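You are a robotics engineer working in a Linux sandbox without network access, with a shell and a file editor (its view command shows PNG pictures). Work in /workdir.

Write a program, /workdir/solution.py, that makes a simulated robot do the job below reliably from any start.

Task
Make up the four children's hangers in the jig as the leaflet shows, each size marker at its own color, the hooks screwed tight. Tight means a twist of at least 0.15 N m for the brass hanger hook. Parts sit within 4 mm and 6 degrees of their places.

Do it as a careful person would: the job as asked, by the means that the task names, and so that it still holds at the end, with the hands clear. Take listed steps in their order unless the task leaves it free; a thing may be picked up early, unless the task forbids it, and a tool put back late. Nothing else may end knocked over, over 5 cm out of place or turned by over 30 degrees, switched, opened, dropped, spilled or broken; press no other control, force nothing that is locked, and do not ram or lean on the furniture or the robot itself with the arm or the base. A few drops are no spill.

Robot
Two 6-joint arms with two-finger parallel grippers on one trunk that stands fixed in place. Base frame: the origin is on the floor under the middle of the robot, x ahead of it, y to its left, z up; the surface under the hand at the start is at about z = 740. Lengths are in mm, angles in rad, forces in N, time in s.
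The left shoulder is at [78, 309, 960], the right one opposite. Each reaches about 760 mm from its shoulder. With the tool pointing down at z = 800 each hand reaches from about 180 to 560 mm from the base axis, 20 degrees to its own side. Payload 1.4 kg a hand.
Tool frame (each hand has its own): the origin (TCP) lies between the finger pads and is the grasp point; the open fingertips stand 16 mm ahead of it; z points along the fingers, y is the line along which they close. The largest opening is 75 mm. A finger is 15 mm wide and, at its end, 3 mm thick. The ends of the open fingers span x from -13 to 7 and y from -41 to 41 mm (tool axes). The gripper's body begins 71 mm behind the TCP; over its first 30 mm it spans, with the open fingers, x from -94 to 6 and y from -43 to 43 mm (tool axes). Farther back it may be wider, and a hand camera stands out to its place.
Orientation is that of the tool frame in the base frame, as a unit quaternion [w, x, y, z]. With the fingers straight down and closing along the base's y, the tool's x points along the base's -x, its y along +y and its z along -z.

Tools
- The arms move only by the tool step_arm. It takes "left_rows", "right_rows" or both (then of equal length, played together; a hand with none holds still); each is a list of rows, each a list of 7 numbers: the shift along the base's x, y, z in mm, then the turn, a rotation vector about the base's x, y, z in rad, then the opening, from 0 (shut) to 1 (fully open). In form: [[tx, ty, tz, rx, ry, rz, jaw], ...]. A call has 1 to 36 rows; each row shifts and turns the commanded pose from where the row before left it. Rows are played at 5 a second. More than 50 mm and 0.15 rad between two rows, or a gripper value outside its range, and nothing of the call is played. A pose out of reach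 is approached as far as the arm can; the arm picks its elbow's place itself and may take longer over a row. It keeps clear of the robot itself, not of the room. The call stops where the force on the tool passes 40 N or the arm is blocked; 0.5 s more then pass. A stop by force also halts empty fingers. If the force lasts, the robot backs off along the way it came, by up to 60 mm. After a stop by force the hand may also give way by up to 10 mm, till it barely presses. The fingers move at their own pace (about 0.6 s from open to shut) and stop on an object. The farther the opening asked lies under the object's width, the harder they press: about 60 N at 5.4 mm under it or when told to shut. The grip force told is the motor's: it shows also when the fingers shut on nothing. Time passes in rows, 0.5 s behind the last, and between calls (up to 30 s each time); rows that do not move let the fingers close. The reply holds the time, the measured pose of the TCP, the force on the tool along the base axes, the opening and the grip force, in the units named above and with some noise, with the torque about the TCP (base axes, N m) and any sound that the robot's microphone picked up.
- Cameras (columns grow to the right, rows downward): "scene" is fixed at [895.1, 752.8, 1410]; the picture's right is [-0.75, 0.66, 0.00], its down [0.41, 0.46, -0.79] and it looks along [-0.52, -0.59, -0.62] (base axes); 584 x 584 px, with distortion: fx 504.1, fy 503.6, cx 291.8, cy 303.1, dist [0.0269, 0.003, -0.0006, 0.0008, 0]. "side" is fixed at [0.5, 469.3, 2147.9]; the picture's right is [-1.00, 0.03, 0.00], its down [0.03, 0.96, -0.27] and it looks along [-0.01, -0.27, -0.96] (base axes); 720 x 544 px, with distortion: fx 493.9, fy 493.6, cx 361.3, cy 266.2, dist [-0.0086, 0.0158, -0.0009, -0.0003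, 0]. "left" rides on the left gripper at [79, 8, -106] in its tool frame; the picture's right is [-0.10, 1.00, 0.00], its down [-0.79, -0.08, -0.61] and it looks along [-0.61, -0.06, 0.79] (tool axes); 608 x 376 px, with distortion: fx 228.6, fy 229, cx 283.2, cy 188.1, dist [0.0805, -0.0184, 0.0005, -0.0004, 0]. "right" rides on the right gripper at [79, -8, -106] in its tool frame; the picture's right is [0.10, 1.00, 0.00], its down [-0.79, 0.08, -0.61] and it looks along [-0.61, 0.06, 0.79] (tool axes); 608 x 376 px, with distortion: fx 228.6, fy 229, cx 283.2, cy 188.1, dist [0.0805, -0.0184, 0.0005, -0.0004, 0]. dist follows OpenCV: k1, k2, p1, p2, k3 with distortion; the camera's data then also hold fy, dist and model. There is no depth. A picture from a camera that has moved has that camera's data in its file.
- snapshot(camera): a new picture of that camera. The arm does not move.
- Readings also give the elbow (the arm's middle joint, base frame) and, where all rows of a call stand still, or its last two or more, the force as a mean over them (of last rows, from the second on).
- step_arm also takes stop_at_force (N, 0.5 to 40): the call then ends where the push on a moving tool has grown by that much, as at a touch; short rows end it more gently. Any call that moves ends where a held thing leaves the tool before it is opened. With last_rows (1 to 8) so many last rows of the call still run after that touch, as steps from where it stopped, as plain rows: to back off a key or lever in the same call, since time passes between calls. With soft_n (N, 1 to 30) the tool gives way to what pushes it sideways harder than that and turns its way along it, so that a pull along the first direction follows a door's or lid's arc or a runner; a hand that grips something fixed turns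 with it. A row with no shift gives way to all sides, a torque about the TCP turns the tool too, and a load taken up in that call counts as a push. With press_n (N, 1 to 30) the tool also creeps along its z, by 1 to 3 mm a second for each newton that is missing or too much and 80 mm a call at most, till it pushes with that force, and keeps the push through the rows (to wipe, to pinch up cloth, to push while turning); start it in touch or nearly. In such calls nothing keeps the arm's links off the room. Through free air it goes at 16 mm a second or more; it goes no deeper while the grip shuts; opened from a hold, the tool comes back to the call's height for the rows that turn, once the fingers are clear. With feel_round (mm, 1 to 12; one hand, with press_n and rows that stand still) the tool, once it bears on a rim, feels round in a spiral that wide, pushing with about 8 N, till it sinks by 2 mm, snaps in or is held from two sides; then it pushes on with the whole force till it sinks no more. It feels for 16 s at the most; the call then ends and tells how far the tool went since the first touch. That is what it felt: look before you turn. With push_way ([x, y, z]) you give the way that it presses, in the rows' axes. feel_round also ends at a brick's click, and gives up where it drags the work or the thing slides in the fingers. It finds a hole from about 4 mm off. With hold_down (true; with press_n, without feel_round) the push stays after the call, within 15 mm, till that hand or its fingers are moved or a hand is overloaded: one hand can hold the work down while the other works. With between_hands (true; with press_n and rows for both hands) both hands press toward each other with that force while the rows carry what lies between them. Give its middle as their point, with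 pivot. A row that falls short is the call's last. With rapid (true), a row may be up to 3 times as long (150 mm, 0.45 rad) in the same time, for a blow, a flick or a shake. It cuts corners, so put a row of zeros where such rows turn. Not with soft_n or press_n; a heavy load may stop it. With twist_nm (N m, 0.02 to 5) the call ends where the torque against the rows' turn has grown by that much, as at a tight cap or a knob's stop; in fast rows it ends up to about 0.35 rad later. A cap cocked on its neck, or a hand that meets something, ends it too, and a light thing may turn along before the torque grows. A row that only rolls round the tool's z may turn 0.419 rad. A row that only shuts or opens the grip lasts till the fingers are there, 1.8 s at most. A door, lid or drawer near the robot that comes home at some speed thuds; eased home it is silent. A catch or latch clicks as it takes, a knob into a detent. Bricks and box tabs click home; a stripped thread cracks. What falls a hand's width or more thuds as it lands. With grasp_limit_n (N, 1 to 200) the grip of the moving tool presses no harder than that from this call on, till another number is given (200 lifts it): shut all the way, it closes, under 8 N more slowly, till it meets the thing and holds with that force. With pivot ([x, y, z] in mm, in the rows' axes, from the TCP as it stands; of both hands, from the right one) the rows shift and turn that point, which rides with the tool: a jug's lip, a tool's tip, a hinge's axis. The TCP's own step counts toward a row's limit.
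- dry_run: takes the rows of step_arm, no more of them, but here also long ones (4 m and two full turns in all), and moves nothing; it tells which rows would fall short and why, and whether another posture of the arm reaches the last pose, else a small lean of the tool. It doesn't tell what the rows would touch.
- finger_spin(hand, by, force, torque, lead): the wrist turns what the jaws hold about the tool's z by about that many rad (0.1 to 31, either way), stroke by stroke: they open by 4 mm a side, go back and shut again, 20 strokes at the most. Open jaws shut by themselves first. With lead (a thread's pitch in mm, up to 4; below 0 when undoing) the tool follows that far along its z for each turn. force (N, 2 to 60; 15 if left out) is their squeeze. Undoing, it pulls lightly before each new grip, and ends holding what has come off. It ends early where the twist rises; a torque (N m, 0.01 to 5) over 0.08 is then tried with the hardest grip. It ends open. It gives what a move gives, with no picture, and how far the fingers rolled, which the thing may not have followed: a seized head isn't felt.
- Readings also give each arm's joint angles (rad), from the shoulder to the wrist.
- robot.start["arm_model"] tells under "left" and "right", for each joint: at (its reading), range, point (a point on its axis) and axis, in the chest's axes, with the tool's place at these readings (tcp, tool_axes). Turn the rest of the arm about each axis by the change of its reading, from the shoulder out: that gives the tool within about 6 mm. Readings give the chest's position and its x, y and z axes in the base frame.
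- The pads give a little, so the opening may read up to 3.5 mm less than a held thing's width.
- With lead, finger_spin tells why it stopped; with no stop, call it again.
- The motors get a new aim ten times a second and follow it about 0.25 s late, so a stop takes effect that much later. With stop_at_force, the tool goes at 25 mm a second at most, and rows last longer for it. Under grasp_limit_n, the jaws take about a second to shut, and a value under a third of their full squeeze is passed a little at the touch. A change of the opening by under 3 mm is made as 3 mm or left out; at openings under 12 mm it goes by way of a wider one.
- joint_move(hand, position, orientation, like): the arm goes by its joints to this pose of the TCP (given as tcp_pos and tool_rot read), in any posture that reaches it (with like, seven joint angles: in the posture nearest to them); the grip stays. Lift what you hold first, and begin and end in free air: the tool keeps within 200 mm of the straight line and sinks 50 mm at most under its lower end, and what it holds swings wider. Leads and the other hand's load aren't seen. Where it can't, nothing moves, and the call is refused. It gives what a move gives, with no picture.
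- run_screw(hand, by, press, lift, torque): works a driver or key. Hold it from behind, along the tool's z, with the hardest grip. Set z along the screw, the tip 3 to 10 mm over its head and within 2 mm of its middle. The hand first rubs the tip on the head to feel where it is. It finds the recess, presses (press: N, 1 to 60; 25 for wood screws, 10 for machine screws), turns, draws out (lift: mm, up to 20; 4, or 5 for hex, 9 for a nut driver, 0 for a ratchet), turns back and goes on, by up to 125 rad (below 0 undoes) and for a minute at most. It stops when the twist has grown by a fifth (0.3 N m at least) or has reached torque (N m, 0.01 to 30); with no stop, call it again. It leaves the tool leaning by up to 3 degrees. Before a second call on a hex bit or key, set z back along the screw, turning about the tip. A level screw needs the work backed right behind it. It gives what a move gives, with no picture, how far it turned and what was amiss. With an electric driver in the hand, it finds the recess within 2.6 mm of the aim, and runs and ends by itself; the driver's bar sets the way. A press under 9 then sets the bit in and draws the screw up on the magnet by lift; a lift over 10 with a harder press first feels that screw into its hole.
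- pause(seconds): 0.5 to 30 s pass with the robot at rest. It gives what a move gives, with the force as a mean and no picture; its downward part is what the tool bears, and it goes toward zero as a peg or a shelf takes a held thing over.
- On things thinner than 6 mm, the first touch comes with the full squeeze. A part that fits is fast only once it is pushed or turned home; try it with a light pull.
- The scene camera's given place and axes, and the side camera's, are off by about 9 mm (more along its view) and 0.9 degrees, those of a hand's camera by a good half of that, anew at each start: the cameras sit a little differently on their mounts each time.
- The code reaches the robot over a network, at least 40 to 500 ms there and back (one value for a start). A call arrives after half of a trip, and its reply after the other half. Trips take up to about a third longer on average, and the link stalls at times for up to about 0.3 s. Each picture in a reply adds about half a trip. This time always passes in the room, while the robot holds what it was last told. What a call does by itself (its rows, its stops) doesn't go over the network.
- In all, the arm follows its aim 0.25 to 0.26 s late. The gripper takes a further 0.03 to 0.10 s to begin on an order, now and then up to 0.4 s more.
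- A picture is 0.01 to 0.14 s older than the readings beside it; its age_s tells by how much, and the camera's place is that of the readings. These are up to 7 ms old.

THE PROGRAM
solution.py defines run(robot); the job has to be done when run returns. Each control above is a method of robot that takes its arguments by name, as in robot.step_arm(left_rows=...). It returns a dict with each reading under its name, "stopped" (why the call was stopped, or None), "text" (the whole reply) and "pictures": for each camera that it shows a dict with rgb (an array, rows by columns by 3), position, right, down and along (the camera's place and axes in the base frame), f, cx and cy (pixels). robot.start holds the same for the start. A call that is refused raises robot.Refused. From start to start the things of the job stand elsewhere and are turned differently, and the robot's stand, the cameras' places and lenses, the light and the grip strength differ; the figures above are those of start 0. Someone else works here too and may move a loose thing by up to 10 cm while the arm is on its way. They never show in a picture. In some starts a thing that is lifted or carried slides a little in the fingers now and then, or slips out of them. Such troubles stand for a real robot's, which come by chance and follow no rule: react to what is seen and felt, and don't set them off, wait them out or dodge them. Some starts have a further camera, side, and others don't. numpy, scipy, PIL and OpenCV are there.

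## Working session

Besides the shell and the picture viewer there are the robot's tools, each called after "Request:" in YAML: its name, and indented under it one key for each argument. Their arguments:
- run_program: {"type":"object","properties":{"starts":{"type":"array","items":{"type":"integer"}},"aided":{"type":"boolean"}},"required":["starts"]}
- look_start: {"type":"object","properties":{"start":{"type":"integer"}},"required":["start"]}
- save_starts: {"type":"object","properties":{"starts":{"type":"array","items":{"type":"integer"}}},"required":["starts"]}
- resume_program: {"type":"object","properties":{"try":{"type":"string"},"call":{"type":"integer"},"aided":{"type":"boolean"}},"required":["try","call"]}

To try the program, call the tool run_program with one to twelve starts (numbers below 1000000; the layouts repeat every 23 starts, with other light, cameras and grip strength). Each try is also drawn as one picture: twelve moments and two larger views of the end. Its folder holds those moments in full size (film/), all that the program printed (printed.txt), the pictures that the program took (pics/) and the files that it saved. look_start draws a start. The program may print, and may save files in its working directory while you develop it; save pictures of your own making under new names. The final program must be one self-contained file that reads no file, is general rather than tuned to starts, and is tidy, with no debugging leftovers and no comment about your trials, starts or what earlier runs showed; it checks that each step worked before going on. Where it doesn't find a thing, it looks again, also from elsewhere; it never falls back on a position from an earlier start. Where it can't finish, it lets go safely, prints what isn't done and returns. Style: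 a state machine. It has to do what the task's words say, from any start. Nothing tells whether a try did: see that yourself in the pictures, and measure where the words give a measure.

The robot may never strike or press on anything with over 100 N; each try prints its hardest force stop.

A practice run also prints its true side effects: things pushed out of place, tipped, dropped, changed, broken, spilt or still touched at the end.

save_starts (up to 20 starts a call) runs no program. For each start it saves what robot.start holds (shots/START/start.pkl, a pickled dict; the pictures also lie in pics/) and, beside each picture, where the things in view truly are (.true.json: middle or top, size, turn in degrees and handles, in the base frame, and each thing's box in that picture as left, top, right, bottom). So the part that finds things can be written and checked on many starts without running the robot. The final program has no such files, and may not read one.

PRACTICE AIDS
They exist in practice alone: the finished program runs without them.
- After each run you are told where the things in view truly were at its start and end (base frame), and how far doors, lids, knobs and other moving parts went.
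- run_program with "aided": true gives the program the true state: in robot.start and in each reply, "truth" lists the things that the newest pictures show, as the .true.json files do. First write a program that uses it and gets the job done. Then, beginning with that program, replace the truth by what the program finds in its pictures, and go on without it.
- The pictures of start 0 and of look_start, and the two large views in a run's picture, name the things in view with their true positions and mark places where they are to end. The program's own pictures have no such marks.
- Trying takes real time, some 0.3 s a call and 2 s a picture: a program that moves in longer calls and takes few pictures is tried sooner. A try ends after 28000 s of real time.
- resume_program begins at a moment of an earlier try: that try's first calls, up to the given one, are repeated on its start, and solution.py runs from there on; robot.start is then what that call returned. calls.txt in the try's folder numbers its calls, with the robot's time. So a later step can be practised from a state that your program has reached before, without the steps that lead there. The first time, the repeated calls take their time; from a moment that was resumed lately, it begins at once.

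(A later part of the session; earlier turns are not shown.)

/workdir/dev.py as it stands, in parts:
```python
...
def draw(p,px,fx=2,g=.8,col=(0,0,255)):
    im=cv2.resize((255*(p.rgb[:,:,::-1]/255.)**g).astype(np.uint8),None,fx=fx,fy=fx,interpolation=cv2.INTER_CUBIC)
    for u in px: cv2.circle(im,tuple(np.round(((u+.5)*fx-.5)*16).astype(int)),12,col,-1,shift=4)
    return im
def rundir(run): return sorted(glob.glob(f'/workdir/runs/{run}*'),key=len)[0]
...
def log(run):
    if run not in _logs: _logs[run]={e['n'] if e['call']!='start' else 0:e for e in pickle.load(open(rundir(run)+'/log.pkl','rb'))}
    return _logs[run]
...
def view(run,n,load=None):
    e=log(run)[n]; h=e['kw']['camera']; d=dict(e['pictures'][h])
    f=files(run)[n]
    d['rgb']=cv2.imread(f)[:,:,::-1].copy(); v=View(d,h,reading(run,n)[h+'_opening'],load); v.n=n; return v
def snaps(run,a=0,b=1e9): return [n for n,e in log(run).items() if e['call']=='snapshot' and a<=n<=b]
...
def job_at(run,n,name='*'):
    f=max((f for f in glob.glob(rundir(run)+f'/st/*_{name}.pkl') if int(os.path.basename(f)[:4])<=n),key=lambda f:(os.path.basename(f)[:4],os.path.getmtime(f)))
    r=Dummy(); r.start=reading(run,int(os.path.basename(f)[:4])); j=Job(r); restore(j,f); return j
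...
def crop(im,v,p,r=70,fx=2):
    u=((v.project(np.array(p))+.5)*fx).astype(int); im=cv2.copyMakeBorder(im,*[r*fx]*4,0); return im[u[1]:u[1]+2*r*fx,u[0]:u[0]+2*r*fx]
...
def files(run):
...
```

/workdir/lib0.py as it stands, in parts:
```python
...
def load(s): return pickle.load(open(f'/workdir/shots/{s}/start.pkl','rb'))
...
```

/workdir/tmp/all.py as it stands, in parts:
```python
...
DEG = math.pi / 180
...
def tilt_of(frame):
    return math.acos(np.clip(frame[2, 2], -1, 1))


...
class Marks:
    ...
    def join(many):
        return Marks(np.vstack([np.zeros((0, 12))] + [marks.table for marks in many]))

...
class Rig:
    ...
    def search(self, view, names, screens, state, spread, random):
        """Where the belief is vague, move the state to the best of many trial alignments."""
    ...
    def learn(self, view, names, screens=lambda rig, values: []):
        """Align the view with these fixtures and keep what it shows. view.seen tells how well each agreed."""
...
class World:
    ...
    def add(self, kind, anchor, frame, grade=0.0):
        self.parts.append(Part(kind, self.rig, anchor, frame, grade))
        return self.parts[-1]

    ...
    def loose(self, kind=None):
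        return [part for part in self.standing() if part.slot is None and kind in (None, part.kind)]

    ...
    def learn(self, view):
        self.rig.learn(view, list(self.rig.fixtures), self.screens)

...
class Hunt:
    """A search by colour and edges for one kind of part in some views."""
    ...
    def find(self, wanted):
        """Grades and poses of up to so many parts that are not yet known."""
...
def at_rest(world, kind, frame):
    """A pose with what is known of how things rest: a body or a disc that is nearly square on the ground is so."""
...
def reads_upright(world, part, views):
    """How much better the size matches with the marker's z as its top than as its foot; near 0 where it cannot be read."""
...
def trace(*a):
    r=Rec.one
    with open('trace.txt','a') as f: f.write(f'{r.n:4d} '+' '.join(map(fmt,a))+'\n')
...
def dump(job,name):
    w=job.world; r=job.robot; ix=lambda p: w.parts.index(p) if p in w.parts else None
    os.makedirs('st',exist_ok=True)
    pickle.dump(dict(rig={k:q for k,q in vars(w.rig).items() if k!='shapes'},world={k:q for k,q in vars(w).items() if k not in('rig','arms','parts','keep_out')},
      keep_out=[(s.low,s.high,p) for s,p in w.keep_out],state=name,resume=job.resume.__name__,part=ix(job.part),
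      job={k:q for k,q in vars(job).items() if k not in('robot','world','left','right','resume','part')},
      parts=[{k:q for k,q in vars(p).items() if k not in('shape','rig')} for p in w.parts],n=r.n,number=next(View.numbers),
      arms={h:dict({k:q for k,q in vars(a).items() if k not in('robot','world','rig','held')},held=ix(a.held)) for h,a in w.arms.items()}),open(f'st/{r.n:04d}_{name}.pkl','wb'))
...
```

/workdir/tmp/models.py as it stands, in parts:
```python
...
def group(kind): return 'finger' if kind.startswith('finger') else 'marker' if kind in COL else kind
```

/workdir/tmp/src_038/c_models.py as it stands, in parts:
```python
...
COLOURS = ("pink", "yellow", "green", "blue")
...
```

Request:
run_program:
  starts: [165,166,170,175]
  aided: true

```text
start 165: the program ran to its end; ended at 2489 s after 1285 calls; force stops 0; side effects: none; picture: runs/040_start165/film.png
truly, at the start (base frame, mm): hanger jig middle [549.0, 104.0, 771.0], turned 4.0 degrees; hanger body middle [520.0, 523.0, 795.0], turned -1.0 degrees; cedar ring middle [468.0, -24.0, 752.0], turned 57.0 degrees; pink size marker middle [423.0, -179.0, 756.0], turned 23.0 degrees; hanger body middle [520.0, 483.0, 795.0], turned -1.0 degrees; cedar ring middle [559.0, -166.0, 752.0], turned 13.0 degrees; yellow size marker middle [517.0, -53.0, 756.0], turned -92.0 degrees; hanger body middle [519.0, 443.0, 795.0], turned -1.0 degrees; cedar ring middle [401.0, -127.0, 750.0], turned -59.0 degrees; green size marker middle [499.0, -280.0, 756.0], turned 150.0 degrees; hanger body middle [518.0, 403.0, 795.0], turned -1.0 degrees; cedar ring middle [442.0, -249.0, 752.0], turned 88.0 degrees; blue size marker middle [457.0, -131.0, 756.0], turned -44.0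 degrees; brass hanger hook middle [638.0, -46.0, 748.0], turned -139.0 degrees; brass hanger hook middle [617.0, -155.0, 751.0], turned 38.0 degrees; brass hanger hook middle [588.0, -220.0, 753.0], turned -99.0 degrees
truly, at the end (base frame, mm): hanger jig middle [441.0, 176.0, 771.0], turned 73.0 degrees; hanger body middle [470.0, 270.0, 803.0], turned -17.0 degrees; cedar ring middle [414.0, 82.0, 823.0], turned 160.0 degrees; pink size marker middle [414.0, 81.0, 835.0], turned -95.0 degrees; hanger body middle [452.0, 207.0, 803.0], turned -17.0 degrees; cedar ring middle [452.0, 207.0, 823.0], turned -64.0 degrees; yellow size marker middle [382.0, 3.0, 750.0], turned 23.0 degrees; hanger body middle [432.0, 144.0, 803.0], turned -17.0 degrees; cedar ring middle [470.0, 269.0, 823.0], turned 33.0 degrees; green size marker middle [453.0, 206.0, 835.0], turned 117.0 degrees; hanger body middle [413.0, 81.0, 803.0], turned -17.0 degrees; cedar ring middle [432.0, 143.0, 823.0], turned 117.0 degrees; blue size marker middle [471.0, 269.0, 835.0], turned 58.0 degrees; brass hanger hook middle [638.0, -46.0, 748.0], turned -139.0 degrees; brass hanger hook middle [617.0, -155.0, 751.0], turned 38.0 degrees; brass hanger hook middle [588.0, -220.0, 753.0], turned -99.0 degrees
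Setback: the ring is not where it was.
Setback: the yellow is not where it was.
Setback: the fingers missed the yellow.
Setback: the yellow is not where it was.
Setback: the fingers missed the yellow.
Setback: the yellow is not where it was.
Setback: the fingers missed the yellow.
Setback: the yellow is not where it was.
Setback: no free way for the left hand.
Setback: the yellow is not where it was.
Not done: the size marker at the yellow patch.
Not done: the hook at the pink patch.
Not done: the hook at the blue patch.
Not done: the hook at the yellow patch.
Not done: the hook at the green patch.
Not done: the jig is not back where it stood.

start 166: the program ran to its end; ended at 3058 s after 1483 calls; force stops 0; side effects: none; picture: runs/040_start166/film.png
truly, at the start (base frame, mm): hanger jig middle [417.0, 151.0, 771.0], turned 149.0 degrees; hanger body middle [488.0, 479.0, 795.0], turned -6.0 degrees; cedar ring middle [329.0, -61.0, 749.0], turned 16.0 degrees; pink size marker middle [387.0, -222.0, 756.0], turned 158.0 degrees; hanger body middle [484.0, 439.0, 795.0], turned -6.0 degrees; cedar ring middle [340.0, -135.0, 752.0], turned -133.0 degrees; yellow size marker middle [423.0, -75.0, 756.0], turned -174.0 degrees; hanger body middle [480.0, 399.0, 795.0], turned -6.0 degrees; cedar ring middle [331.0, -213.0, 749.0], turned -91.0 degrees; green size marker middle [446.0, -268.0, 756.0], turned 72.0 degrees; hanger body middle [476.0, 360.0, 795.0], turned -6.0 degrees; cedar ring middle [357.0, -332.0, 752.0], turned -11.0 degrees; blue size marker middle [423.0, -169.0, 756.0], turned 17.0 degrees; brass hanger hook middle [574.0, -48.0, 745.0], turned 14.0 degrees; brass hanger hook middle [555.0, -158.0, 750.0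], turned -117.0 degrees; brass hanger hook middle [518.0, -228.0, 788.0], turned 0.0 degrees
truly, at the end (base frame, mm): hanger jig middle [377.0, 171.0, 771.0], turned 112.0 degrees; hanger body middle [343.0, 264.0, 804.0], turned 22.0 degrees; cedar ring middle [414.0, 79.0, 823.0], turned 27.0 degrees; pink size marker middle [335.0, -31.0, 748.0], turned -119.0 degrees; hanger body middle [365.0, 202.0, 803.0], turned 22.0 degrees; cedar ring middle [388.0, 140.0, 823.0], turned -113.0 degrees; yellow size marker middle [388.0, 141.0, 835.0], turned 2.0 degrees; hanger body middle [389.0, 140.0, 803.0], turned 21.0 degrees; cedar ring middle [365.0, 202.0, 823.0], turned -50.0 degrees; green size marker middle [365.0, 202.0, 835.0], turned 144.0 degrees; hanger body middle [414.0, 79.0, 803.0], turned 21.0 degrees; cedar ring middle [344.0, 265.0, 823.0], turned 135.0 degrees; blue size marker middle [345.0, 265.0, 836.0], turned -20.0 degrees; brass hanger hook middle [574.0, -48.0, 745.0], turned 14.0 degrees; brass hanger hook middle [555.0, -158.0, 750.0], turned -117.0 degrees; brass hanger hook middle [518.0, -228.0, 788.0], turned 0.0 degrees
Setback: the pink is not where it was.
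Setback: the pink is not where it was.
Setback: the pink is not where it was.
Setback: the pink is not where it was.
Setback: the pink is not where it was.
Setback: the pink does not sit in the fingers as it should.
Setback: the yellow is not where it was.
Setback: the yellow is not where it was.
Setback: the yellow is not where it was.
Setback: the yellow is not where it was.
Setback: the green is not where it was.
Setback: the left hand was stopped on its way.
Not done: the size marker at the pink patch.
Not done: the hook at the pink patch.
Not done: the hook at the yellow patch.
Not done: the hook at the green patch.
Not done: the hook at the blue patch.
Not done: the yellow size marker is upside down.
Not done: the jig is not back where it stood.

start 170: the program ran to its end; ended at 2320 s after 1009 calls; force stops 0; side effects: none; picture: runs/040_start170/film.png
truly, at the start (base frame, mm): hanger jig middle [437.0, 138.0, 771.0], turned 13.0 degrees; hanger body middle [417.0, 503.0, 795.0], turned 24.0 degrees; cedar ring middle [390.0, -11.0, 752.0], turned 98.0 degrees; pink size marker middle [448.0, -178.0, 756.0], turned -90.0 degrees; hanger body middle [433.0, 467.0, 795.0], turned 24.0 degrees; cedar ring middle [380.0, -112.0, 752.0], turned 90.0 degrees; yellow size marker middle [448.0, -46.0, 756.0], turned -90.0 degrees; hanger body middle [449.0, 431.0, 795.0], turned 24.0 degrees; cedar ring middle [377.0, -216.0, 752.0], turned -156.0 degrees; green size marker middle [472.0, -249.0, 756.0], turned 163.0 degrees; hanger body middle [466.0, 394.0, 795.0], turned 24.0 degrees; cedar ring middle [402.0, -279.0, 752.0], turned -65.0 degrees; blue size marker middle [450.0, -129.0, 756.0], turned -28.0 degrees; brass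 hanger hook middle [680.0, -114.0, 745.0], turned -117.0 degrees; brass hanger hook middle [579.0, -158.0, 748.0], turned 138.0 degrees; brass hanger hook middle [518.0, -178.0, 788.0], turned 0.0 degrees
truly, at the end (base frame, mm): hanger jig middle [392.0, 162.0, 771.0], turned 58.0 degrees; hanger body middle [443.0, 246.0, 803.0], turned -31.0 degrees; cedar ring middle [443.0, 246.0, 823.0], turned 128.0 degrees; pink size marker middle [448.0, -178.0, 756.0], turned -90.0 degrees; hanger body middle [408.0, 190.0, 803.0], turned -32.0 degrees; cedar ring middle [407.0, 191.0, 823.0], turned -136.0 degrees; yellow size marker middle [448.0, -46.0, 756.0], turned -90.0 degrees; hanger body middle [374.0, 134.0, 803.0], turned -32.0 degrees; cedar ring middle [341.0, 77.0, 822.0], turned -99.0 degrees; green size marker middle [305.0, -111.0, 750.0], turned -145.0 degrees; hanger body middle [340.0, 77.0, 803.0], turned -32.0 degrees; cedar ring middle [375.0, 133.0, 823.0], turned -71.0 degrees; blue size marker middle [319.0, -2.0, 750.0], turned 85.0 degrees; brass hanger hook middle [680.0, -114.0, 745.0], turned -117.0 degrees; brass hanger hook middle [579.0, -158.0, 748.0], turned 138.0 degrees; brass hanger hook middle [518.0, -178.0, 788.0], turned 0.0 degrees
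Setback: the blue is not where it was.
Setback: the blue is not where it was.
Setback: the fingers missed the blue.
Setback: the fingers missed the blue.
Setback: the blue is not where it was.
Setback: the blue is not where it was.
Setback: the blue is not where it was.
Setback: the blue is not where it was.
Setback: the fingers missed the blue.
Setback: the green is not where it was.
Setback: the fingers missed the green.
Setback: the green is not where it was.
Setback: the green is not where it was.
Setback: the green is not where it was.
Setback: the green is not where it was.
Setback: the green is not where it was.
Not done: the size marker at the blue patch.
Not done: the size marker at the green patch.
Not done: the size marker at the pink patch.
Not done: the size marker at the yellow patch.
Not done: the hook at the blue patch.
Not done: the hook at the green patch.
Not done: the hook at the pink patch.
Not done: the hook at the yellow patch.
Not done: the jig is not back where it stood.

start 175: the program ran to its end; ended at 2842 s after 1254 calls; force stops 0; side effects: none; picture: runs/040_start175/film.png
truly, at the start (base frame, mm): hanger jig middle [458.0, 270.0, 771.0], turned -90.0 degrees; hanger body middle [414.0, 620.0, 795.0], turned 14.0 degrees; cedar ring middle [375.0, 81.0, 752.0], turned 103.0 degrees; pink size marker middle [448.0, -78.0, 756.0], turned -90.0 degrees; hanger body middle [423.0, 581.0, 795.0], turned 14.0 degrees; cedar ring middle [397.0, -74.0, 752.0], turned -47.0 degrees; yellow size marker middle [448.0, 54.0, 756.0], turned -90.0 degrees; hanger body middle [433.0, 542.0, 795.0], turned 14.0 degrees; cedar ring middle [329.0, -83.0, 749.0], turned 68.0 degrees; green size marker middle [498.0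, -194.0, 748.0], turned 122.0 degrees; hanger body middle [443.0, 504.0, 795.0], turned 14.0 degrees; cedar ring middle [376.0, -15.0, 752.0], turned -107.0 degrees; blue size marker middle [427.0, 8.0, 756.0], turned 75.0 degrees; brass hanger hook middle [572.0, 117.0, 745.0], turned 82.0 degrees; brass hanger hook middle [537.0, -33.0, 753.0], turned -140.0 degrees; brass hanger hook middle [518.0, -78.0, 788.0], turned 0.0 degrees
truly, at the end (base frame, mm): hanger jig middle [458.0, 270.0, 771.0], turned -90.0 degrees; hanger body middle [458.0, 369.0, 803.0], turned 0.0 degrees; cedar ring middle [457.0, 171.0, 823.0], turned 118.0 degrees; pink size marker middle [459.0, 369.0, 835.0], turned 95.0 degrees; hanger body middle [458.0, 303.0, 803.0], turned 0.0 degrees; cedar ring middle [457.0, 303.0, 823.0], turned 72.0 degrees; yellow size marker middle [448.0, 54.0, 756.0], turned -90.0 degrees; hanger body middle [458.0, 237.0, 803.0], turned 0.0 degrees; cedar ring middle [457.0, 237.0, 822.0], turned 64.0 degrees; green size marker middle [316.0, -28.0, 750.0], turned -144.0 degrees; hanger body middle [457.0, 171.0, 803.0], turned 0.0 degrees; cedar ring middle [458.0, 369.0, 823.0], turned -48.0 degrees; blue size marker middle [457.0, 171.0, 835.0], turned -50.0 degrees; brass hanger hook middle [572.0, 117.0, 745.0], turned 82.0 degrees; brass hanger hook middle [537.0, -33.0, 753.0], turned -140.0 degrees; brass hanger hook middle [519.0, -78.0, 788.0], turned 0.0 degrees
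Setback: the fingers missed the blue.
Setback: the fingers missed the blue.
Setback: the blue is not where it was.
Setback: the blue is not where it was.
Setback: the fingers missed the blue.
Setback: the fingers missed the blue.
Setback: the fingers missed the blue.
Setback: the pink is not where it was.
Setback: the pink is not where it was.
Setback: the pink does not sit in the fingers as it should.
Setback: the pink is not where it was.
Setback: the pink is not where it was.
Setback: the fingers missed the pink.
Setback: the fingers missed the pink.
Setback: the green is not where it was.
Setback: the green is not where it was.
Not done: the size marker at the green patch.
Not done: the size marker at the yellow patch.
Not done: the hook at the blue patch.
Not done: the hook at the pink patch.
Not done: the hook at the green patch.
Not done: the hook at the yellow patch.
```

```bash
cd /workdir && cat > tmp/u5.py <<'E'
import pickle,sys,re
def story(run,a,b):
    d='/workdir/runs/'+run; L=pickle.load(open(d+'/log.pkl','rb')); T={e['n']:e.get('truth') for e in L if e.get('truth')}
    kind=None; last=None
    for l in open(d+'/trace.txt'):
        n=int(l[:4]); m=re.search(r'== (\w+)',l)
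        if m: kind=m.group(1)
        if not a<=n<=b or any(w in l for w in('STATE','merits','seen jig','feel')): continue
        if ('stock' in l or 'found' in l) and kind not in l: continue
        t=[t for t in T.get(n) or [] if kind in t['name']]
        s='' if not t else '  <<%s y%d t%d'%(' '.join('%d'%x for x in t[0]['centre']),t[0]['yaw'],t[0]['tilt'])
        if s==last: s=''
        elif s: last=s
        l=re.sub(r'\{.*\}','',l.rstrip()); 
        if 'load' in l: l=l[:60]
        print(l[:110]+s)
E
python3 -c "
exec(open('tmp/u5.py').read()); story('040_start170',380,760)"
```

```text
 381 == ring 0 2  <<443 246 823 y128 t0
 386   stock ring 0.98 [318.2 -29.6 744.6] [ 0.7 -0.6 -1.3] 0
 386 pick left ring [318.9 -30.2 744.6] 0 0.00 [ 0. 0. -1.] 52.00
 389   again ring 0.97 [-0.4 0.3 -0.1] 
 397   grasp ring [-0.3 0.2 0.2] 34.00 [ 2.2 -1.9 1.4]
 399   load ring 34.00 ((0.80 [-1.5 -0. -0.2 0.1 -0.4 0. ]) 
 401   load ring 34.00 ((0.60 [-0. -0. -0. 0. -0.2 0. ]) (0.
 401   close 0 0.84 None
 407   hop [0 0] 1.36 [-0.5 0.3] [-1.6 0. 4.8] skid 0.00
 415   hop [-2. 0.] 31.42 [ 1.9 -1. ] [0.7 0.2 0.4] skid 0.00
 421   on stud ring 0.92 [ 0.7 -0.1 -0.4]
 421   hanger 0 0.91 moved [ 0.6 -0.5 -0. ] off [ 0.6 -0.2 0. 0.1 0. -0. ]
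 421   on stud ring 0.91 [ 0. 0. -0.5]
 421 == ring 1 1
 425   stock ring 0.79 [ 410.2 -279.3 752.6] [-0. -0.1 -1. ] 2
 426 pick right ring [ 410.1 -279.4 752.6] 0 0.00 [ 0. 0. -1.] 52.00
 429   again ring 0.85 [-0.5 0.4 -0.1] 
 438   grasp ring [ 0.2 0.1 -0.6] 34.20 [-0.3 0. 0.7]
 440   load ring 34.20 ((0.74 [-0.2 -0. 0.2 0. 0.5 -0. ]) (0
 440 set down ring [327.5 -9.8 757.4] [ 0. -0. -1.] 0
 442   load ring 34.20 ((0.63 [-0.2 -0. 0.2 -0.1 0.7 0. ]) (
 447 == ring 1 2
 452   stock ring 0.98 [328.8 -10.1 744.6] [-0.6 0.1 -1.2] 0
 452 pick left ring [328.2 -9.9 744.6] 0 0.00 [ 0. 0. -1.] 52.00
 455   again ring 0.95 [-0.3 0.5 -0. ] 
 460   grasp ring [ 2.3 -0.1 1. ] 33.80 [-0.8 -0.2 0. ]
 462   load ring 33.80 ((0.05 [-0.9 -0. -0.1 0. -0.1 0. ]) (
 464   load ring 33.80 ((0.60 [-0. -0.1 -0. -0. 0.2 0. ]) (0
 464   close 1 0.97 None
 470   hop [0 0] 0.83 [-1.8 0.2] [ 2.6 -0.9 7.3] skid 0.00
 481   hop [-2. 0.] 30.59 [ 2. -1.3] [ 0.4 -0.3 1.7] skid 0.00
 487   on stud ring 0.92 [ 1.1 0. -0.1]
 487   hanger 1 0.91 moved [ 1.2 -0.6 0. ] off [ 0.3 -0.3 -0.2 0.2 0. -0.4]
 487   on stud ring 0.92 [ 0. 0. -0.1]
 487 == blue 3 1  <<450 -129 756 y-28 t0
 492   stock blue 0.79 [ 457.9 -129.3 756.1] [ 0. 0.1 -0.9] 1
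 492   reads blue 2 0.70 0.54
 492 pick right blue [ 457.9 -129.2 756.1] 180 16.40 [ 0.3 0.6 -0.7] 32.80
 495   again blue 0.93 [-0.7 -1. -0.2] 
 500   grasp blue [0. 0.4 0.3] 20.20 [-0.3 -0.3 0.2]  <<451 -129 756 y-28 t0
 502   load blue 20.20 ((0.54 [ 0.3 -0. 0.1 0. 0.2 -0. ]) (0  <<449 -130 794 y-28 t0
 502 set down blue [313.9 -93. 771. ] [ 0.4 -0.6 -0.7] 90
 504   load blue 19.90 ((0.60 [ 0.2 0. 0.2 0. 0.6 -0. ]) (0.  <<310 -100 803 y30 t89
 513 == blue 3 2  <<314 -98 750 y31 t90
 517   stock blue 0.00 [ 318.7 -100.1 762.8] [ 0.4 0.7 -3.1] 4
 517   found blue 0.47 [321.1 -98.4 749.1] 86
 517 == blue 3 3
 521   stock blue 0.58 [321. -98.4 749.1] [-0. 0.5 -0.3] 50
 521   reads blue 2 0.16 0.15
 523   reads blue 3 0.04 0.02
 525   reads blue 4 0.02 0.03
 527   reads blue 5 0.05 0.02
 529   reads blue 6 0.03 0.01
 529 pick right blue [321. -97.9 748.8] 130 10.00 [-0.4 0.2 -0.9] 32.80
 532   again blue 0.26 [-0.5 0.5 -0. ] 
 532 SETBACK the blue is not where it was (carry pick look_again)
 540 == blue 3 4
 545   stock blue 0.57 [321. -97.9 748.8] [ 0.1 0.2 -0.5] 49
 545   reads blue 2 0.15 0.15
 547   reads blue 3 0.04 0.01
 549   reads blue 4 0.04 0.02
 552   reads blue 5 0.06 0.03
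 554   reads blue 6 0.04 0.04
 554 pick right blue [321. -97.7 748.3] 131 12.80 [-0.2 0.1 -1. ] 32.80
 556   again blue 0.21 [ 1.1 -0.5 -0. ] 
 556 SETBACK the blue is not where it was (carry pick look_again)
 564 == blue 3 5
 569   stock blue 0.45 [321. -97.7 748.3] [-0. -0.8 0.7] 62
 569   reads blue 2 0.07 0.11
 571   reads blue 3 0.15 0.15
 573   reads blue 4 0.08 0.07
 576   reads blue 5 0.05 0.08
 578   reads blue 6 0.06 0.10
 578 pick right blue [320.9 -98.5 748.9] 118 7.20 [ 0.4 0.2 -0.9] 32.80
 580   again blue 0.30 [ 0.3 -0.3 -0. ] 
 586   grasp blue [-0.5 0.4 -0.1] 16.00 [0.4 0.6 0.4]  <<313 -97 750 y27 t91
 586 SETBACK the fingers missed the blue (carry pick grasp)
 595 == blue 3 6  <<314 -98 750 y28 t90
 600   stock blue 0.47 [321.1 -98.8 748.9] [0.2 0.4 0.3] 29
 600   reads blue 2 0.02 0.02
 602   reads blue 3 0.01 0.01
 604   reads blue 4 -0.05 -0.05
 606   reads blue 5 0.03 0.01
 608   reads blue 6 0.06 0.05
 608 pick right blue [321.3 -98.4 749.3] 151 12.80 [-0.4 0.3 -0.8] 32.80
 611   again blue 0.49 [ 0.6 -0.8 -0. ] 
 620   grasp blue [-0.9 0.9 -0.8] 23.70 [-0.9 0.1 -0.6]  <<313 -98 750 y28 t90
 620 SETBACK the fingers missed the blue (carry pick grasp)
 629 == blue 3 7
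 634   stock blue 0.45 [321.9 -99.2 749.2] [-0.8 -0.5 0.7] 27
 634   reads blue 2 0.02 0.00
 636   reads blue 3 -0.02 -0.02
 638   reads blue 4 0.00 -0.00
 641   reads blue 5 0.05 0.04
 643   reads blue 6 0.08 0.07
 643 pick right blue [321.1 -99.8 750. ] 27 0.00 [ 0.4 -0.2 -0.9] 36.80
 646   again blue 0.16 [-0.3 -0.2 0. ] 
 646 SETBACK the blue is not where it was (carry pick look_again)
 654 == blue 3 8
 659   stock blue 0.47 [321. -99.8 750. ] [-0.1 -0.2 0.5] 29
 659   reads blue 2 0.02 0.01
 661   reads blue 3 0.00 -0.01
 663   reads blue 4 0.01 0.00
 666   reads blue 5 0.05 0.05
 668   reads blue 6 0.08 0.08
 668 pick right blue [ 320.9 -100.1 750.5] 29 0.00 [ 0.4 -0.2 -0.9] 36.80
 670   again blue 0.15 [ 0.8 -0.7 0. ] 
 670 SETBACK the blue is not where it was (carry pick look_again)
 678 == blue 3 9
 683   stock blue 0.46 [ 320.9 -100.1 750.5] [ 0. -0.3 0.2] 29
 683   reads blue 2 0.02 0.00
 685   reads blue 3 0.00 -0.02
 687   reads blue 4 0.01 -0.01
 690   reads blue 5 0.05 0.04
 692   reads blue 6 0.08 0.08
 692 pick right blue [ 320.9 -100.4 750.7] 29 1.40 [ 0.4 -0.2 -0.9] 29.80
 695   again blue 0.15 [-0.9 1.4 -0. ] 
 695 SETBACK the blue is not where it was (carry pick look_again)
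 703 == blue 3 10
 708   stock blue 0.48 [ 320.9 -100.4 750.7] [0. 0.1 0. ] 29
 708   reads blue 2 0.01 -0.00
 710   reads blue 3 -0.01 -0.01
 712   reads blue 4 -0.01 -0.02
 714   reads blue 5 0.03 0.03
 716   reads blue 6 0.07 0.07
 716 pick right blue [ 320.9 -100.3 750.7] 29 0.00 [ 0.4 -0.2 -0.9] 36.80
 719   again blue 0.15 [ 0.8 -0.5 0. ] 
 719 SETBACK the blue is not where it was (carry pick look_again)
 727 == blue 3 11
 732   stock blue 0.46 [ 320.9 -100.3 750.7] [ 0. 0.3 -0.4] 27
 732   reads blue 2 0.03 0.01
 734   reads blue 3 -0.00 -0.00
 736   reads blue 4 -0.01 -0.00
 738   reads blue 5 0.02 0.03
 740   reads blue 6 0.05 0.05
 740 pick right blue [ 321. -100. 750.3] 27 0.00 [ 0.4 -0.2 -0.9] 36.80
 742   again blue 0.36 [-2.1 2.3 0. ] 
 749   grasp blue [ 0.3 -0.2 -0.4] 19.70 [-0.3 0.8 0. ]  <<312 -98 751 y48 t94
 751   load blue 19.70 ((0.07 [-0.4 0. -0. -0. -0. 0. ]) (0.  <<308 -102 790 y48 t94
 751 set down blue [326.6 -10.1 758.5] [ 0. -0. -1.] 0
 753   load blue 19.70 ((0.48 [ 0. 0. 0.1 -0. 0. 0. ]) (0.49  <<323 -10 788 y93 t69
```

```bash
cd /workdir && cat src/h_parts.py; grep -n "marker\|MARKER" src/c_models.py
```

```text
# ======================================================================================
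# Finding and measuring parts
# ======================================================================================

FAR_OFF = 680.0  # beyond this x the leaflet may stand, whose drawings look much like parts
BLUR = 0.25  # so many pixels all edges may seem to lie too far out or in
ANY_POSE = np.array([5, 5, 5, 12 * DEG, 12 * DEG, 12 * DEG])
SAME_LEVEL = np.array([5, 5, 0.3, 0.5 * DEG, 0.5 * DEG, 6 * DEG])
WIDE_SPANS = (10, 7, 4, 3, 2, 2)
TURNED_OVER = pose(rotation=turn(EX * math.pi))


def fit(shape, frame, views, spread, screens=(), spans=(3, 2.5, 2, 2), axes=np.eye(3)):
    """Lay a shape on the edges in the views; spread is how far it may shift and turn along these axes.

    Gives its pose and the share of its edges that agree, which is None where too little of it shows."""
    total, spread, judged = np.zeros(7), np.r_[spread, BLUR], []
    for span in spans:
        centre = apply(frame, shape.middle)
        basis, sureness, pull, judged = twists_at(centre, axes), np.diag(spread ** -2.0), -total / spread ** 2, []
        for view in views:
            marks = view.visible(shape, frame, screens)
            if len(marks) >= 8:
                errors, slopes, weights = view.match(marks, span)
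                errors, slopes = errors + total[6], np.c_[twist_slopes(marks, slopes) @ basis, np.ones(len(marks))]
                sureness += slopes.T * weights @ slopes / 0.7 ** 2
                pull -= slopes.T * weights @ errors / 0.7 ** 2
                judged.append((errors, weights))
        step = np.linalg.solve(sureness, pull)
        total += step
        frame = shifted(turned_about(frame, centre, turn(axes @ step[3:6])), axes @ step[:3])
    return frame, agreement(*np.hstack(judged)) if judged else None


def best_fit(shape, frame, views, spread, screens, spans):
    """The better of a near and a wide search for a shape's edges."""
    results = [fit(shape, frame, views, spread, screens, some) for some in (spans, WIDE_SPANS)]
    return max(((found, agreed or 0.0) for found, agreed in results), key=lambda result: result[1])


class Hunt:
    """A search by colour and edges for one kind of part in some views."""

    def __init__(self, world, kind, views, but=()):
        self.world, self.kind, self.shape, self.screens = world, kind, SHAPES[kind], world.solids(but)
        self.maps = {view: world.likeness(view, kind) for view in views}
        self.open = {view: ~view.blind for view in views}
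        self.random = np.random.default_rng(0)
        self.rule_out(STRIP, world.fixture("jig"))
        for part in world.standing():
            if part not in but and math.dist(HUES[part.kind], HUES[kind]) < 0.45:
                self.rule_out(*part.solid)

    def rule_out(self, shape, frame):
        for view, free in self.open.items():
            free &= ~view.cover(shape, inverse(view.camera) @ frame, 1)

    def nearest_views(self, point):
        """Up to four views that show the point from near by, and from different sides where there is a choice."""
        around = point + 12 * np.vstack([np.eye(3), -np.eye(3)])
        rest, chosen = [view for view in self.maps if view.locate(around)[1].mean() > 0.6], []
        while rest and len(chosen) < 4:
            chosen.append(min(rest, key=lambda v: norm(v.eye - point) + sum(max(0, 90 - norm(v.eye - c.eye)) for c in chosen)))
            rest.remove(chosen[-1])
        return chosen

    def merit(self, views, positions, rotations, blur):
        """For each trial pose, how much of the shape falls on its colour."""
        points = positions[:, None] + (self.shape.core - self.shape.middle) @ rotations.transpose(0, 2, 1)
        hits, count = 0.0, 0.0
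        for view in views:
            pixels, shown = view.locate(points)
            image = np.dstack([cv2.GaussianBlur(self.maps[view] * self.open[view], (0, 0), blur), np.float32(self.open[view])])
            values = view.sample(image, pixels) * shown[..., None]
            hits, count = hits + values[..., 0].sum(1), count + values[..., 1].sum(1)
        return hits / np.maximum(count, 0.7 * len(self.shape.core) * len(views))

    def climb(self, views, positions, rotations):
        """The best pose to be reached from these trials, and its merit."""
        shift, swing = 4.0, 10 * DEG
        for blur in (2.0, 1.6, 1.2, 0.9, 0.7):
            best = np.argsort(-self.merit(views, positions, rotations, blur))[:12]
            picks = np.r_[best, self.random.choice(best, 350)]
            steps = self.random.normal(size=(len(picks), 6)) * (np.arange(len(picks)) >= len(best))[:, None]
            positions = positions[picks] + steps[:, :3] * shift
            rotations = Rotation.from_rotvec(steps[:, 3:] * swing).as_matrix() @ rotations[picks]
            shift, swing = 0.6 * shift, 0.65 * swing
        merit = self.merit(views, positions, rotations, 0.5)
        return pose(positions[merit.argmax()], rotations[merit.argmax()]) @ pose(-self.shape.middle), merit.max()

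    def trials(self, view, pixels, tilt, count=1500):
        """Poses with about this tilt in which the part might rest and show at these pixels."""
        random = self.random
        angles = np.c_[random.uniform(0, 2 * math.pi, count), random.normal(tilt, 6 * DEG, count), random.normal(0, 8 * DEG, count)]
        rotations = Rotation.from_euler("ZXZ", angles).as_matrix()
        core = (self.shape.core - self.shape.middle) @ rotations.transpose(0, 2, 1)
        raised = np.where(random.random(count) < 0.85, random.uniform(1, 12, count), random.uniform(12, 85, count))
        spot = core[np.arange(count), random.integers(core.shape[1], size=count)] * (0.5 if self.kind in DISCS else 1.0)
        heights = TABLE + raised + spot[:, 2] - core[..., 2].min(1)
        return view.on_level(pixels[random.integers(len(pixels), size=count)], heights) - spot, rotations

    def blobs(self):
        """Patches of the colour over the table that nothing known explains, the likeliest first."""
        found, usual = [], LOOKS_AS_LARGE_AS[self.kind]
        for view, likeness in self.maps.items():
            count, labels, stats, centres = cv2.connectedComponentsWithStats(np.uint8((likeness > 0.4) & self.open[view]))
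            for label, place in zip(range(1, count), view.on_level(centres, TABLE + 12)[1:]):
                sight = place - view.eye
                area = stats[label, cv2.CC_STAT_AREA] * (sight @ view.camera[:3, 2]) ** 3 / norm(sight) / view.focal.prod()
                if 200 < place[0] < 850 and -480 < place[1] < 800 and norm(sight) < 560 and 0.2 * usual < area < 6 * usual:
                    rank = abs(math.log(area / usual)) + norm(sight) / 200 - likeness[labels == label].mean()
                    found.append((rank, view, place, np.argwhere(labels == label)[:, ::-1]))
        return [blob[1:] for blob in sorted(found, key=lambda blob: blob[0])]

    def judge(self, views, frame, spans=(3, 2.5, 2, 2)):
        """A grade from 0 to 1 for how well edges and colours bear a pose out, and the fitted pose."""
        frame, agreed = fit(self.shape, frame, views, ANY_POSE if len(views) > 1 else SAME_LEVEL, self.screens, spans)
        merit = self.merit(views, apply(frame, self.shape.middle)[None], frame[None, :3, :3], 0.5)[0]
        solids = [(self.shape, frame)]
        rests = self.world.headroom(solids, -5.0) > -5 and (self.world.headroom(solids, 5.0) < 7 or gap(solids, self.screens, 5.0) < 5)
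        return rests * (agreed or 0.0) * min(1.0, 0.2 + merit / 0.7), frame

    def measure(self, frame):
        """The best grade and pose near this one; a disc is tried at other tilts too."""
        centre = apply(frame, self.shape.middle)
        views = self.nearest_views(centre)
        if not views:
            return 0.0, frame
        results = [self.judge(views, frame)]
        if self.kind in DISCS and len(views) > 1 and (results[0][0] < 0.8 or tilt_of(frame) > 5 * DEG):
            tilts = (22, 90) if self.kind == "ring" else (30, 60, 90)
            axes = [np.eye(3)] + [turn(level(k * math.pi / 3) * t * DEG) for t in tilts for k in range(3 if t == 90 else 6)]
            rough = [self.judge(views[:3], pose(centre, rotation), (3, 2)) for rotation in axes]
            results += [self.judge(views, start) for _, start in [rough[0]] + sorted(rough[1:], key=lambda r: -r[0])[:2]]
        return max(results, key=lambda result: result[0] + 0.03 * abs(result[1][2, 2]) * (self.kind in DISCS))

    def find(self, wanted):
        """Grades and poses of up to so many parts that are not yet known."""
        found, failed = [], []
        for view, place, pixels in self.blobs():
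            while sum(grade > SURE for grade, _ in found) < wanted and len(failed) < 6 + 3 * wanted:
                pixels = pixels[self.open[view][pixels[:, 1], pixels[:, 0]]]
                if len(pixels) < 14 or sum(norm(place - other) < 25 for other in failed) > 1:
                    break
                views = [view] + [other for other in self.nearest_views(place) if other is not view][:3]
                tilts = (0, math.pi / 2, -math.pi / 2)[:1 if self.kind in COLOURS else 2 if self.kind == "ring" else 3]
                climbs = [self.climb(views, *self.trials(view, pixels, tilt)) for tilt in tilts]
                enough = max(0.25, 0.75 * max(merit for _, merit in climbs))
                grade, frame = max([(0.0, None)] + [self.measure(frame) for frame, merit in climbs if merit > enough], key=lambda r: r[0])
                if grade < PLAUSIBLE or grade < SURE and frame[0, 3] > FAR_OFF:
                    failed.append(place)
                    break
                found.append((grade, frame))
                self.rule_out(self.shape, frame)
        return sorted(found, key=lambda result: -result[0])[:wanted]


def home_of(kind):
    return "rack" if kind == "body" else "mat"


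def at_rest(world, kind, frame):
    """A pose with what is known of how things rest: a body or a disc that is nearly square on the ground is so."""
    if kind == "body" and tilt_of(frame) < 6 * DEG and abs(frame[2, 3] - world.ground(frame[:3, 3])) < 5:
        return shifted(frame, EZ * (world.ground(frame[:3, 3]) - frame[2, 3]))
    if kind not in DISCS:
        return frame
    if frame[2, 2] < 0:
        frame = frame @ TURNED_OVER
    height = world.ground(frame[:3, 3]) + SHAPES[kind].high[2]
    if tilt_of(frame) < 9 * DEG and abs(frame[2, 3] - height) < 3.5:
        return pose((*frame[:2, 3], height))
    return frame


def take_stock(world, views, kinds=tuple(COUNTS), near=None):
    """Measure the loose parts in these views (near a point) anew, drop those that are gone, and seek missing ones of these kinds."""
    for kind, total in COUNTS.items():
        for part in world.loose(kind):
            showing = [view for view in views if view.shows_well(*part.solid)]
            if showing and (near is None or norm(part.at - near) < 90):
                grade, frame = Hunt(world, kind, showing, [part]).measure(part.pose)
                trace("  stock", kind, round(grade, 2), part.at, apply(frame, part.shape.middle) - part.at, round(tilt_of(frame) / DEG))
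                if grade < PLAUSIBLE:
                    world.lose(part)
                else:
                    part.grade = grade
                    part.put(at_rest(world, kind, frame))
        own = [part for part in world.parts if part.kind == kind]
        missing = total - (world.sure_of(kind) if kind in kinds else len(own))
        for grade, frame in Hunt(world, kind, views).find(missing) if missing > 0 and views else []:
            own.append(world.add(kind, home_of(kind), at_rest(world, kind, frame), grade))
            trace("  found", kind, round(grade, 2), own[-1].at, round(tilt_of(own[-1].pose) / DEG))
        for part in sorted(own, key=lambda part: -part.grade)[total:]:
            world.parts.remove(part)
33:MARKER_RADIUS, MARKER_HEIGHT = 10.5, 16.0
133:          **{colour: disc_shape(MARKER_RADIUS - 0.1, MARKER_HEIGHT + 0.2, colour) for colour in COLOURS}}
```

```bash
cd /workdir && cat > tmp/u6.py <<'E'
exec(open('dev.py').read())
R='040_start170'
j=job_at(R,521,'examine'); w=j.world
ims=[]
for n in snaps(R,514,533):
    if n in files(R):
        v=view(R,n); w.learn(v)
        ims.append(crop(draw(v,np.zeros((0,2)),4),v,[321,-98.4,749],32,4)); print(n,v.seen)
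ims+= [ims[0]*0]*(-len(ims)%5)
cv2.imwrite('tmp/u6.png',np.vstack([np.hstack(ims[k:k+5]) for k in range(0,len(ims),5)]))
E
python3 -c "exec(open('tmp/u6.py').read())"
```

```text
515 {'jig': 0.5021693822268424, 'mat': 0.7569487090498805}
517 {'jig': 0.5265994074808151, 'mat': 0.9345047427394875}
519 {'jig': 0.5454596447449337, 'mat': 0.9446386401602621}
521 {'jig': 0.5859690717923633, 'mat': 0.747970013023744}
523 {'jig': 0.44426480414229064, 'rack': 0.975, 'mat': 0.7122626935683692}
525 {'jig': 0.6034041006776769, 'rack': 0.9838931309404948, 'mat': 0.6522975262250286}
527 {'jig': 0.6146237685032391, 'mat': 0.6917036408237904}
529 {'jig': 0.6530612244897959, 'mat': 0.5619983229819122}
532 {'jig': 0.5536382834105199, 'mat': 1.0}
```

View /workdir/tmp/u6.png

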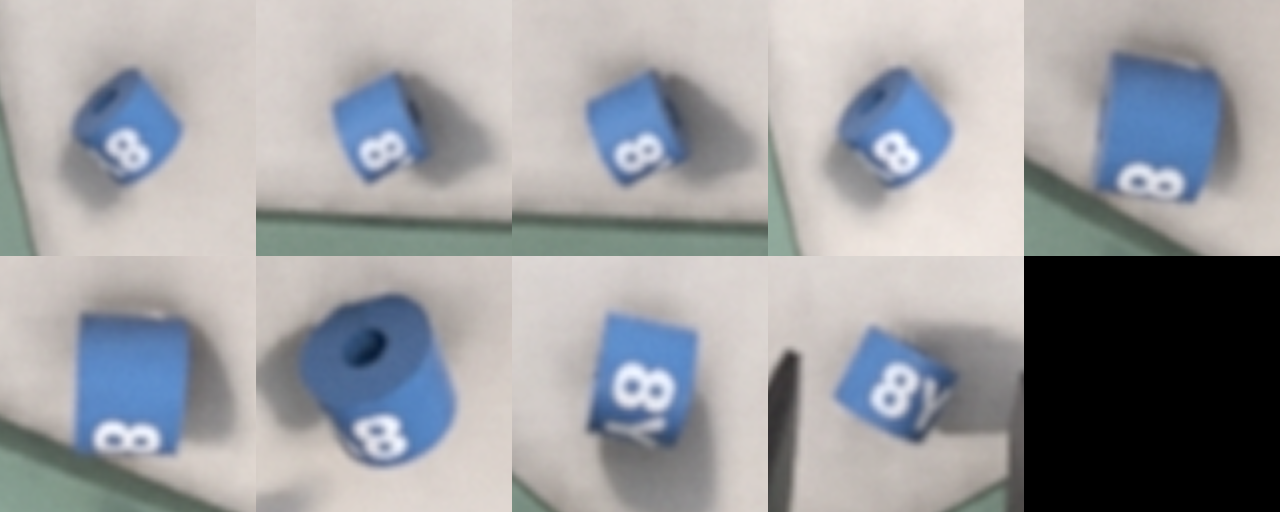

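```bash
cd /workdir && cat > tmp/u7.py <<'E'
exec(open('dev.py').read())
def trace(*a): pass
import re
cases=[]
for R in ['040_start165','040_start166','040_start170','040_start175','039_start161','039_start169','039_start179','039_start162','039_start172','039_start180','039_start183','039_start192']:
    lines=open(rundir(R)+'/trace.txt').read().split('\n'); seen=[]
    for k,l in enumerate(lines):
        if 'STATE examine' in l and any(c in lines[k-1] for c in COLOURS):
            n=int(l[:4]); m=int(lines[k+1][:4]); kind=lines[k-1].split()[2]
            ns=[x for x in snaps(R,n+1,m) if x in files(R)]
            if len(ns)<2: continue
            t=[t for x in ns for t in log(R)[x].get('truth') or [] if kind in t['name']]
            if not t: continue
            t=t[-1]; key=(kind,tuple(np.round(t['centre'])),t['tilt'])
            if key in seen: continue
            seen.append(key); cases.append((R,n,ns,kind,t))
pickle.dump(cases,open('tmp/u7.pkl','wb')); print(len(cases), collections.Counter(round(c[4]['tilt']/30)*30 for c in cases)); print(cases[0][4])
E
python3 -c "exec(open('tmp/u7.py').read())"; sed -n 95,133p src/c_models.py; grep -n "def visible" -A32 src/d_pic.py
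```

```text
114 Counter({0: 65, 90: 38, 180: 6, 30: 5})
{'name': 'pink size marker', 'centre': [423.0, -179.0, 756.0], 'size': [21.0, 21.0, 16.0], 'yaw': 23.0, 'tilt': 0, 'foot_top_z': [748.0, 764.0]}
def solid_hand(hand):
    """The gripper's body, the wrist, and the camera on its bracket."""
    camera = apply(MOUNT[hand], box(-23, 23, -23, 23, -24, 3, None).corners)
    wrist = lathe([(40, -240), (40, -101)], None, 12, 10).corners + (-44, 0, 0)
    return Shape([box(-94, 8, -45, 45, -101, -62, None), Piece(wrist, None), Piece(camera, None), box(-10, 80, -20, 20, -145, -115, None)])


def hand_solids(hand, tool, opening):
    return [(SOLID_FINGERS[side], tool @ pose(EY * side * opening / 2)) for side in (-1, 1)] + [(SOLID_HANDS[hand], tool)]


def arm_solids(hand, tool, opening):
    """The hand in the room, with the link behind it, whose motor stands far out."""
    wrist = apply(tool, WRIST_IN_TOOL)
    out = level(heading(wrist - arm_base(hand)))
    along, across = unit(out * (tool[:3, 2] @ out) + EZ * tool[2, 2]), np.array([-out[1], out[0], 0.0])
    return hand_solids(hand, tool, opening) + [(SOLID_WRIST, pose(wrist, np.array([along, across, np.cross(along, across)]).T))]


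def meets_robot(tool):
    """Whether a hand at this pose comes too near the robot's own stand or the foot of an arm."""
    if tool[0, 3] > 370:
        return False
    x, y, z = apply(tool, HAND_HULL).T
    return bool((((x < 166) & (z < 868) & (np.abs(y) < 470)) | ((np.hypot(x - 60, np.abs(y) - 300) < 78) & (z < 1080))).any())


SOLID_FINGERS = {side: solid_finger(side) for side in (-1, 1)}
SOLID_HANDS = {hand: solid_hand(hand) for hand in HANDS}
SOLID_WRIST = Shape([lathe([(33, -30), (33, 80)], None, 14, 8), box(-112, -30, -44, 44, -36, 36, None, 14)])
HAND_HULL = np.vstack([apply(frame, shape.points) for shape, frame in hand_solids("left", np.eye(4), WIDEST)])[::3]
FINGERS = {side: finger_shape(side) for side in (-1, 1)}
PALM = Shape([box(-94, 10, -62, 62, -101, -50, "dark")])
PEGS_ALONE = Shape(mat_shape().pieces[1:])
STRIP = Shape([box(-138, 138, -69, -45, 13, 17, None)])
PLAIN_JIG = jig_shape(False)
SHAPES = {"jig": jig_shape(True), "rack": rack_shape(), "mat": mat_shape(), "body": body_shape(), "hook": hook_shape(),
          "ring": disc_shape(RING_RADIUS, RING_HEIGHT + 0.2, "cedar"),
          **{colour: disc_shape(MARKER_RADIUS - 0.1, MARKER_HEIGHT + 0.2, colour) for colour in COLOURS}}
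115:    def visible(self, shape, frame, screens=()):
116-        """The shape's edge marks in the room that this picture can show; screens are (shape, pose) pairs in the way."""
117-        marks = shape.edges(apply(inverse(frame), self.eye)).moved(frame)
118-        marks = marks[self.locate(marks.at)[1]]
119-        for other, place in screens:
120-            back = inverse(place)
121-            marks = marks[~other.hides(apply(back, self.eye), apply(back, marks.at), 2.0)]
122-        return marks
123-
124-    def match(self, marks, span):
125-        """Marks in the room against the picture's edges: errors in pixels, their slopes per mm, and weights."""
126-        local = marks.moved(inverse(self.camera))
127-        found, normals, weights = self.find_edges(local, span)
128-        pixels = self.pixels(local.at)
129-        slopes = [((self.pixels(local.at + 0.01 * axis) - pixels) * normals).sum(1) / 0.01 for axis in self.camera[:3, :3]]
130-        errors = ((pixels - found) * normals).sum(1)
131-        return errors, np.stack(slopes, 1), weights / (1 + (errors / (0.3 * span + 0.1)) ** 2) ** 2
132-
133-    def contrast(self, marks, twists, width):
134-        """For each trial twist of the marks: how well colours this many pixels to either side fit their tints."""
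135-        local = marks.moved(inverse(self.camera))
136-        _, normals = self.normals(local)
137-        moved = marks.at + twists[:, None, :3] + np.cross(twists[:, None, 3:], marks.at)
138-        pixels = self.project(moved)
139-        image = cv2.GaussianBlur(np.log(self.smooth + 12), (0, 0), 0.45 * width)
140-        drop = self.sample(image, pixels - normals * width) - self.sample(image, pixels + normals * width)
141-        grey = np.abs(marks.tint.sum(1)) > 1.5
142-        merit = np.clip((drop * marks.tint).sum(2) / np.where(grey, 0.9, 0.15), -0.5, 1)
143-        return (merit * self.shows(pixels)).mean(1)
144-
145-
146-def twist_about(point, axis):
147-    """A twist is (shift of the origin, turn); this one turns about an axis through a point."""
```

```bash
cd /workdir && cat > tmp/u8.py <<'E'
exec(open('dev.py').read())
LAST=[]
def trace(*a): LAST[:]=a
cases=pickle.load(open('tmp/u7.pkl','rb')); bad=0; T=0; G=[]
part_,of=int(os.environ.get('P',0)),int(os.environ.get('OF',1))
for R,n,ns,kind,t in cases[part_::of]:
    if t['tilt']<5 and not os.environ.get('ALL'): continue
    j=job_at(R,n,'examine'); w=j.world; vs=[view(R,x) for x in ns[-2:]]
    for v in vs: w.learn(v)
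    for p in w.loose(kind): w.parts.remove(p)
    t0=time.process_time(); F=Hunt(w,kind,vs).find(1); T+=time.process_time()-t0
    if not F: print(R[4:],n,kind,t['tilt'],'none'); bad+=1; continue
    g,f=F[0]; p=w.add(kind,'mat',at_rest(w,kind,f),g); tl=tilt_of(p.pose)/DEG; tt=min(t['tilt'],180-t['tilt'])
    reads_upright(w,p,vs); sc=max(LAST[-2:]); G.append(g)
    if abs(tl-tt)>8 or (tt>60 and sc<.4): bad+=1; print(R[4:],n,kind,t['tilt'],round(tl),round(g,2),round(sc,2),np.round(t['centre']))
print('bad',bad,'time',round(T),'grades',np.percentile(G,[0,10,50]).round(2).tolist())
E
python3 -c "exec(open('tmp/u8.py').read())"
```

```text
start165 514 pink 90 60 0.58 0.2 [353. -33. 750.]
start165 891 yellow 90 87 0.49 0.35 [381.   4. 750.]
start165 945 yellow 90 88 0.47 0.37 [382.   4. 750.]
start165 1062 yellow 90 37 0.45 0.21 [382.   3. 750.]
start165 1156 green 90 59 0.51 0.07 [363. -91. 750.]
start166 531 pink 90 none
start166 957 yellow 90 42 0.45 0.21 [307. -88. 750.]
start170 629 blue 90 0 0.43 -0.01 [313. -98. 750.]
start170 762 blue 90 36 0.43 0.14 [317.  -1. 750.]
start170 802 blue 90 25 0.43 0.04 [319.  -2. 750.]
start170 858 green 90 60 0.49 0.17 [ 301. -110.  750.]
start170 891 green 90 52 0.57 0.16 [ 305. -111.  750.]
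start175 447 blue 90 61 0.46 0.29 [304. -33. 750.]
start175 479 blue 90 58 0.51 0.32 [303. -32. 750.]
start175 513 blue 90 60 0.46 0.31 [304. -34. 750.]
start175 690 blue 90 62 0.54 0.21 [309. -27. 750.]
start175 727 blue 90 49 0.51 0.09 [307. -29. 750.]
start175 865 pink 90 48 0.52 0.16 [305. -38. 750.]
start175 994 pink 90 40 0.52 0.16 [316. -28. 750.]
start175 1210 green 90 50 0.54 0.11 [316. -28. 750.]
start192 541 green 90 29 0.46 0.06 [ 479. -248.  750.]
bad 21 time 10 grades [0.43, 0.45, 0.73]
```

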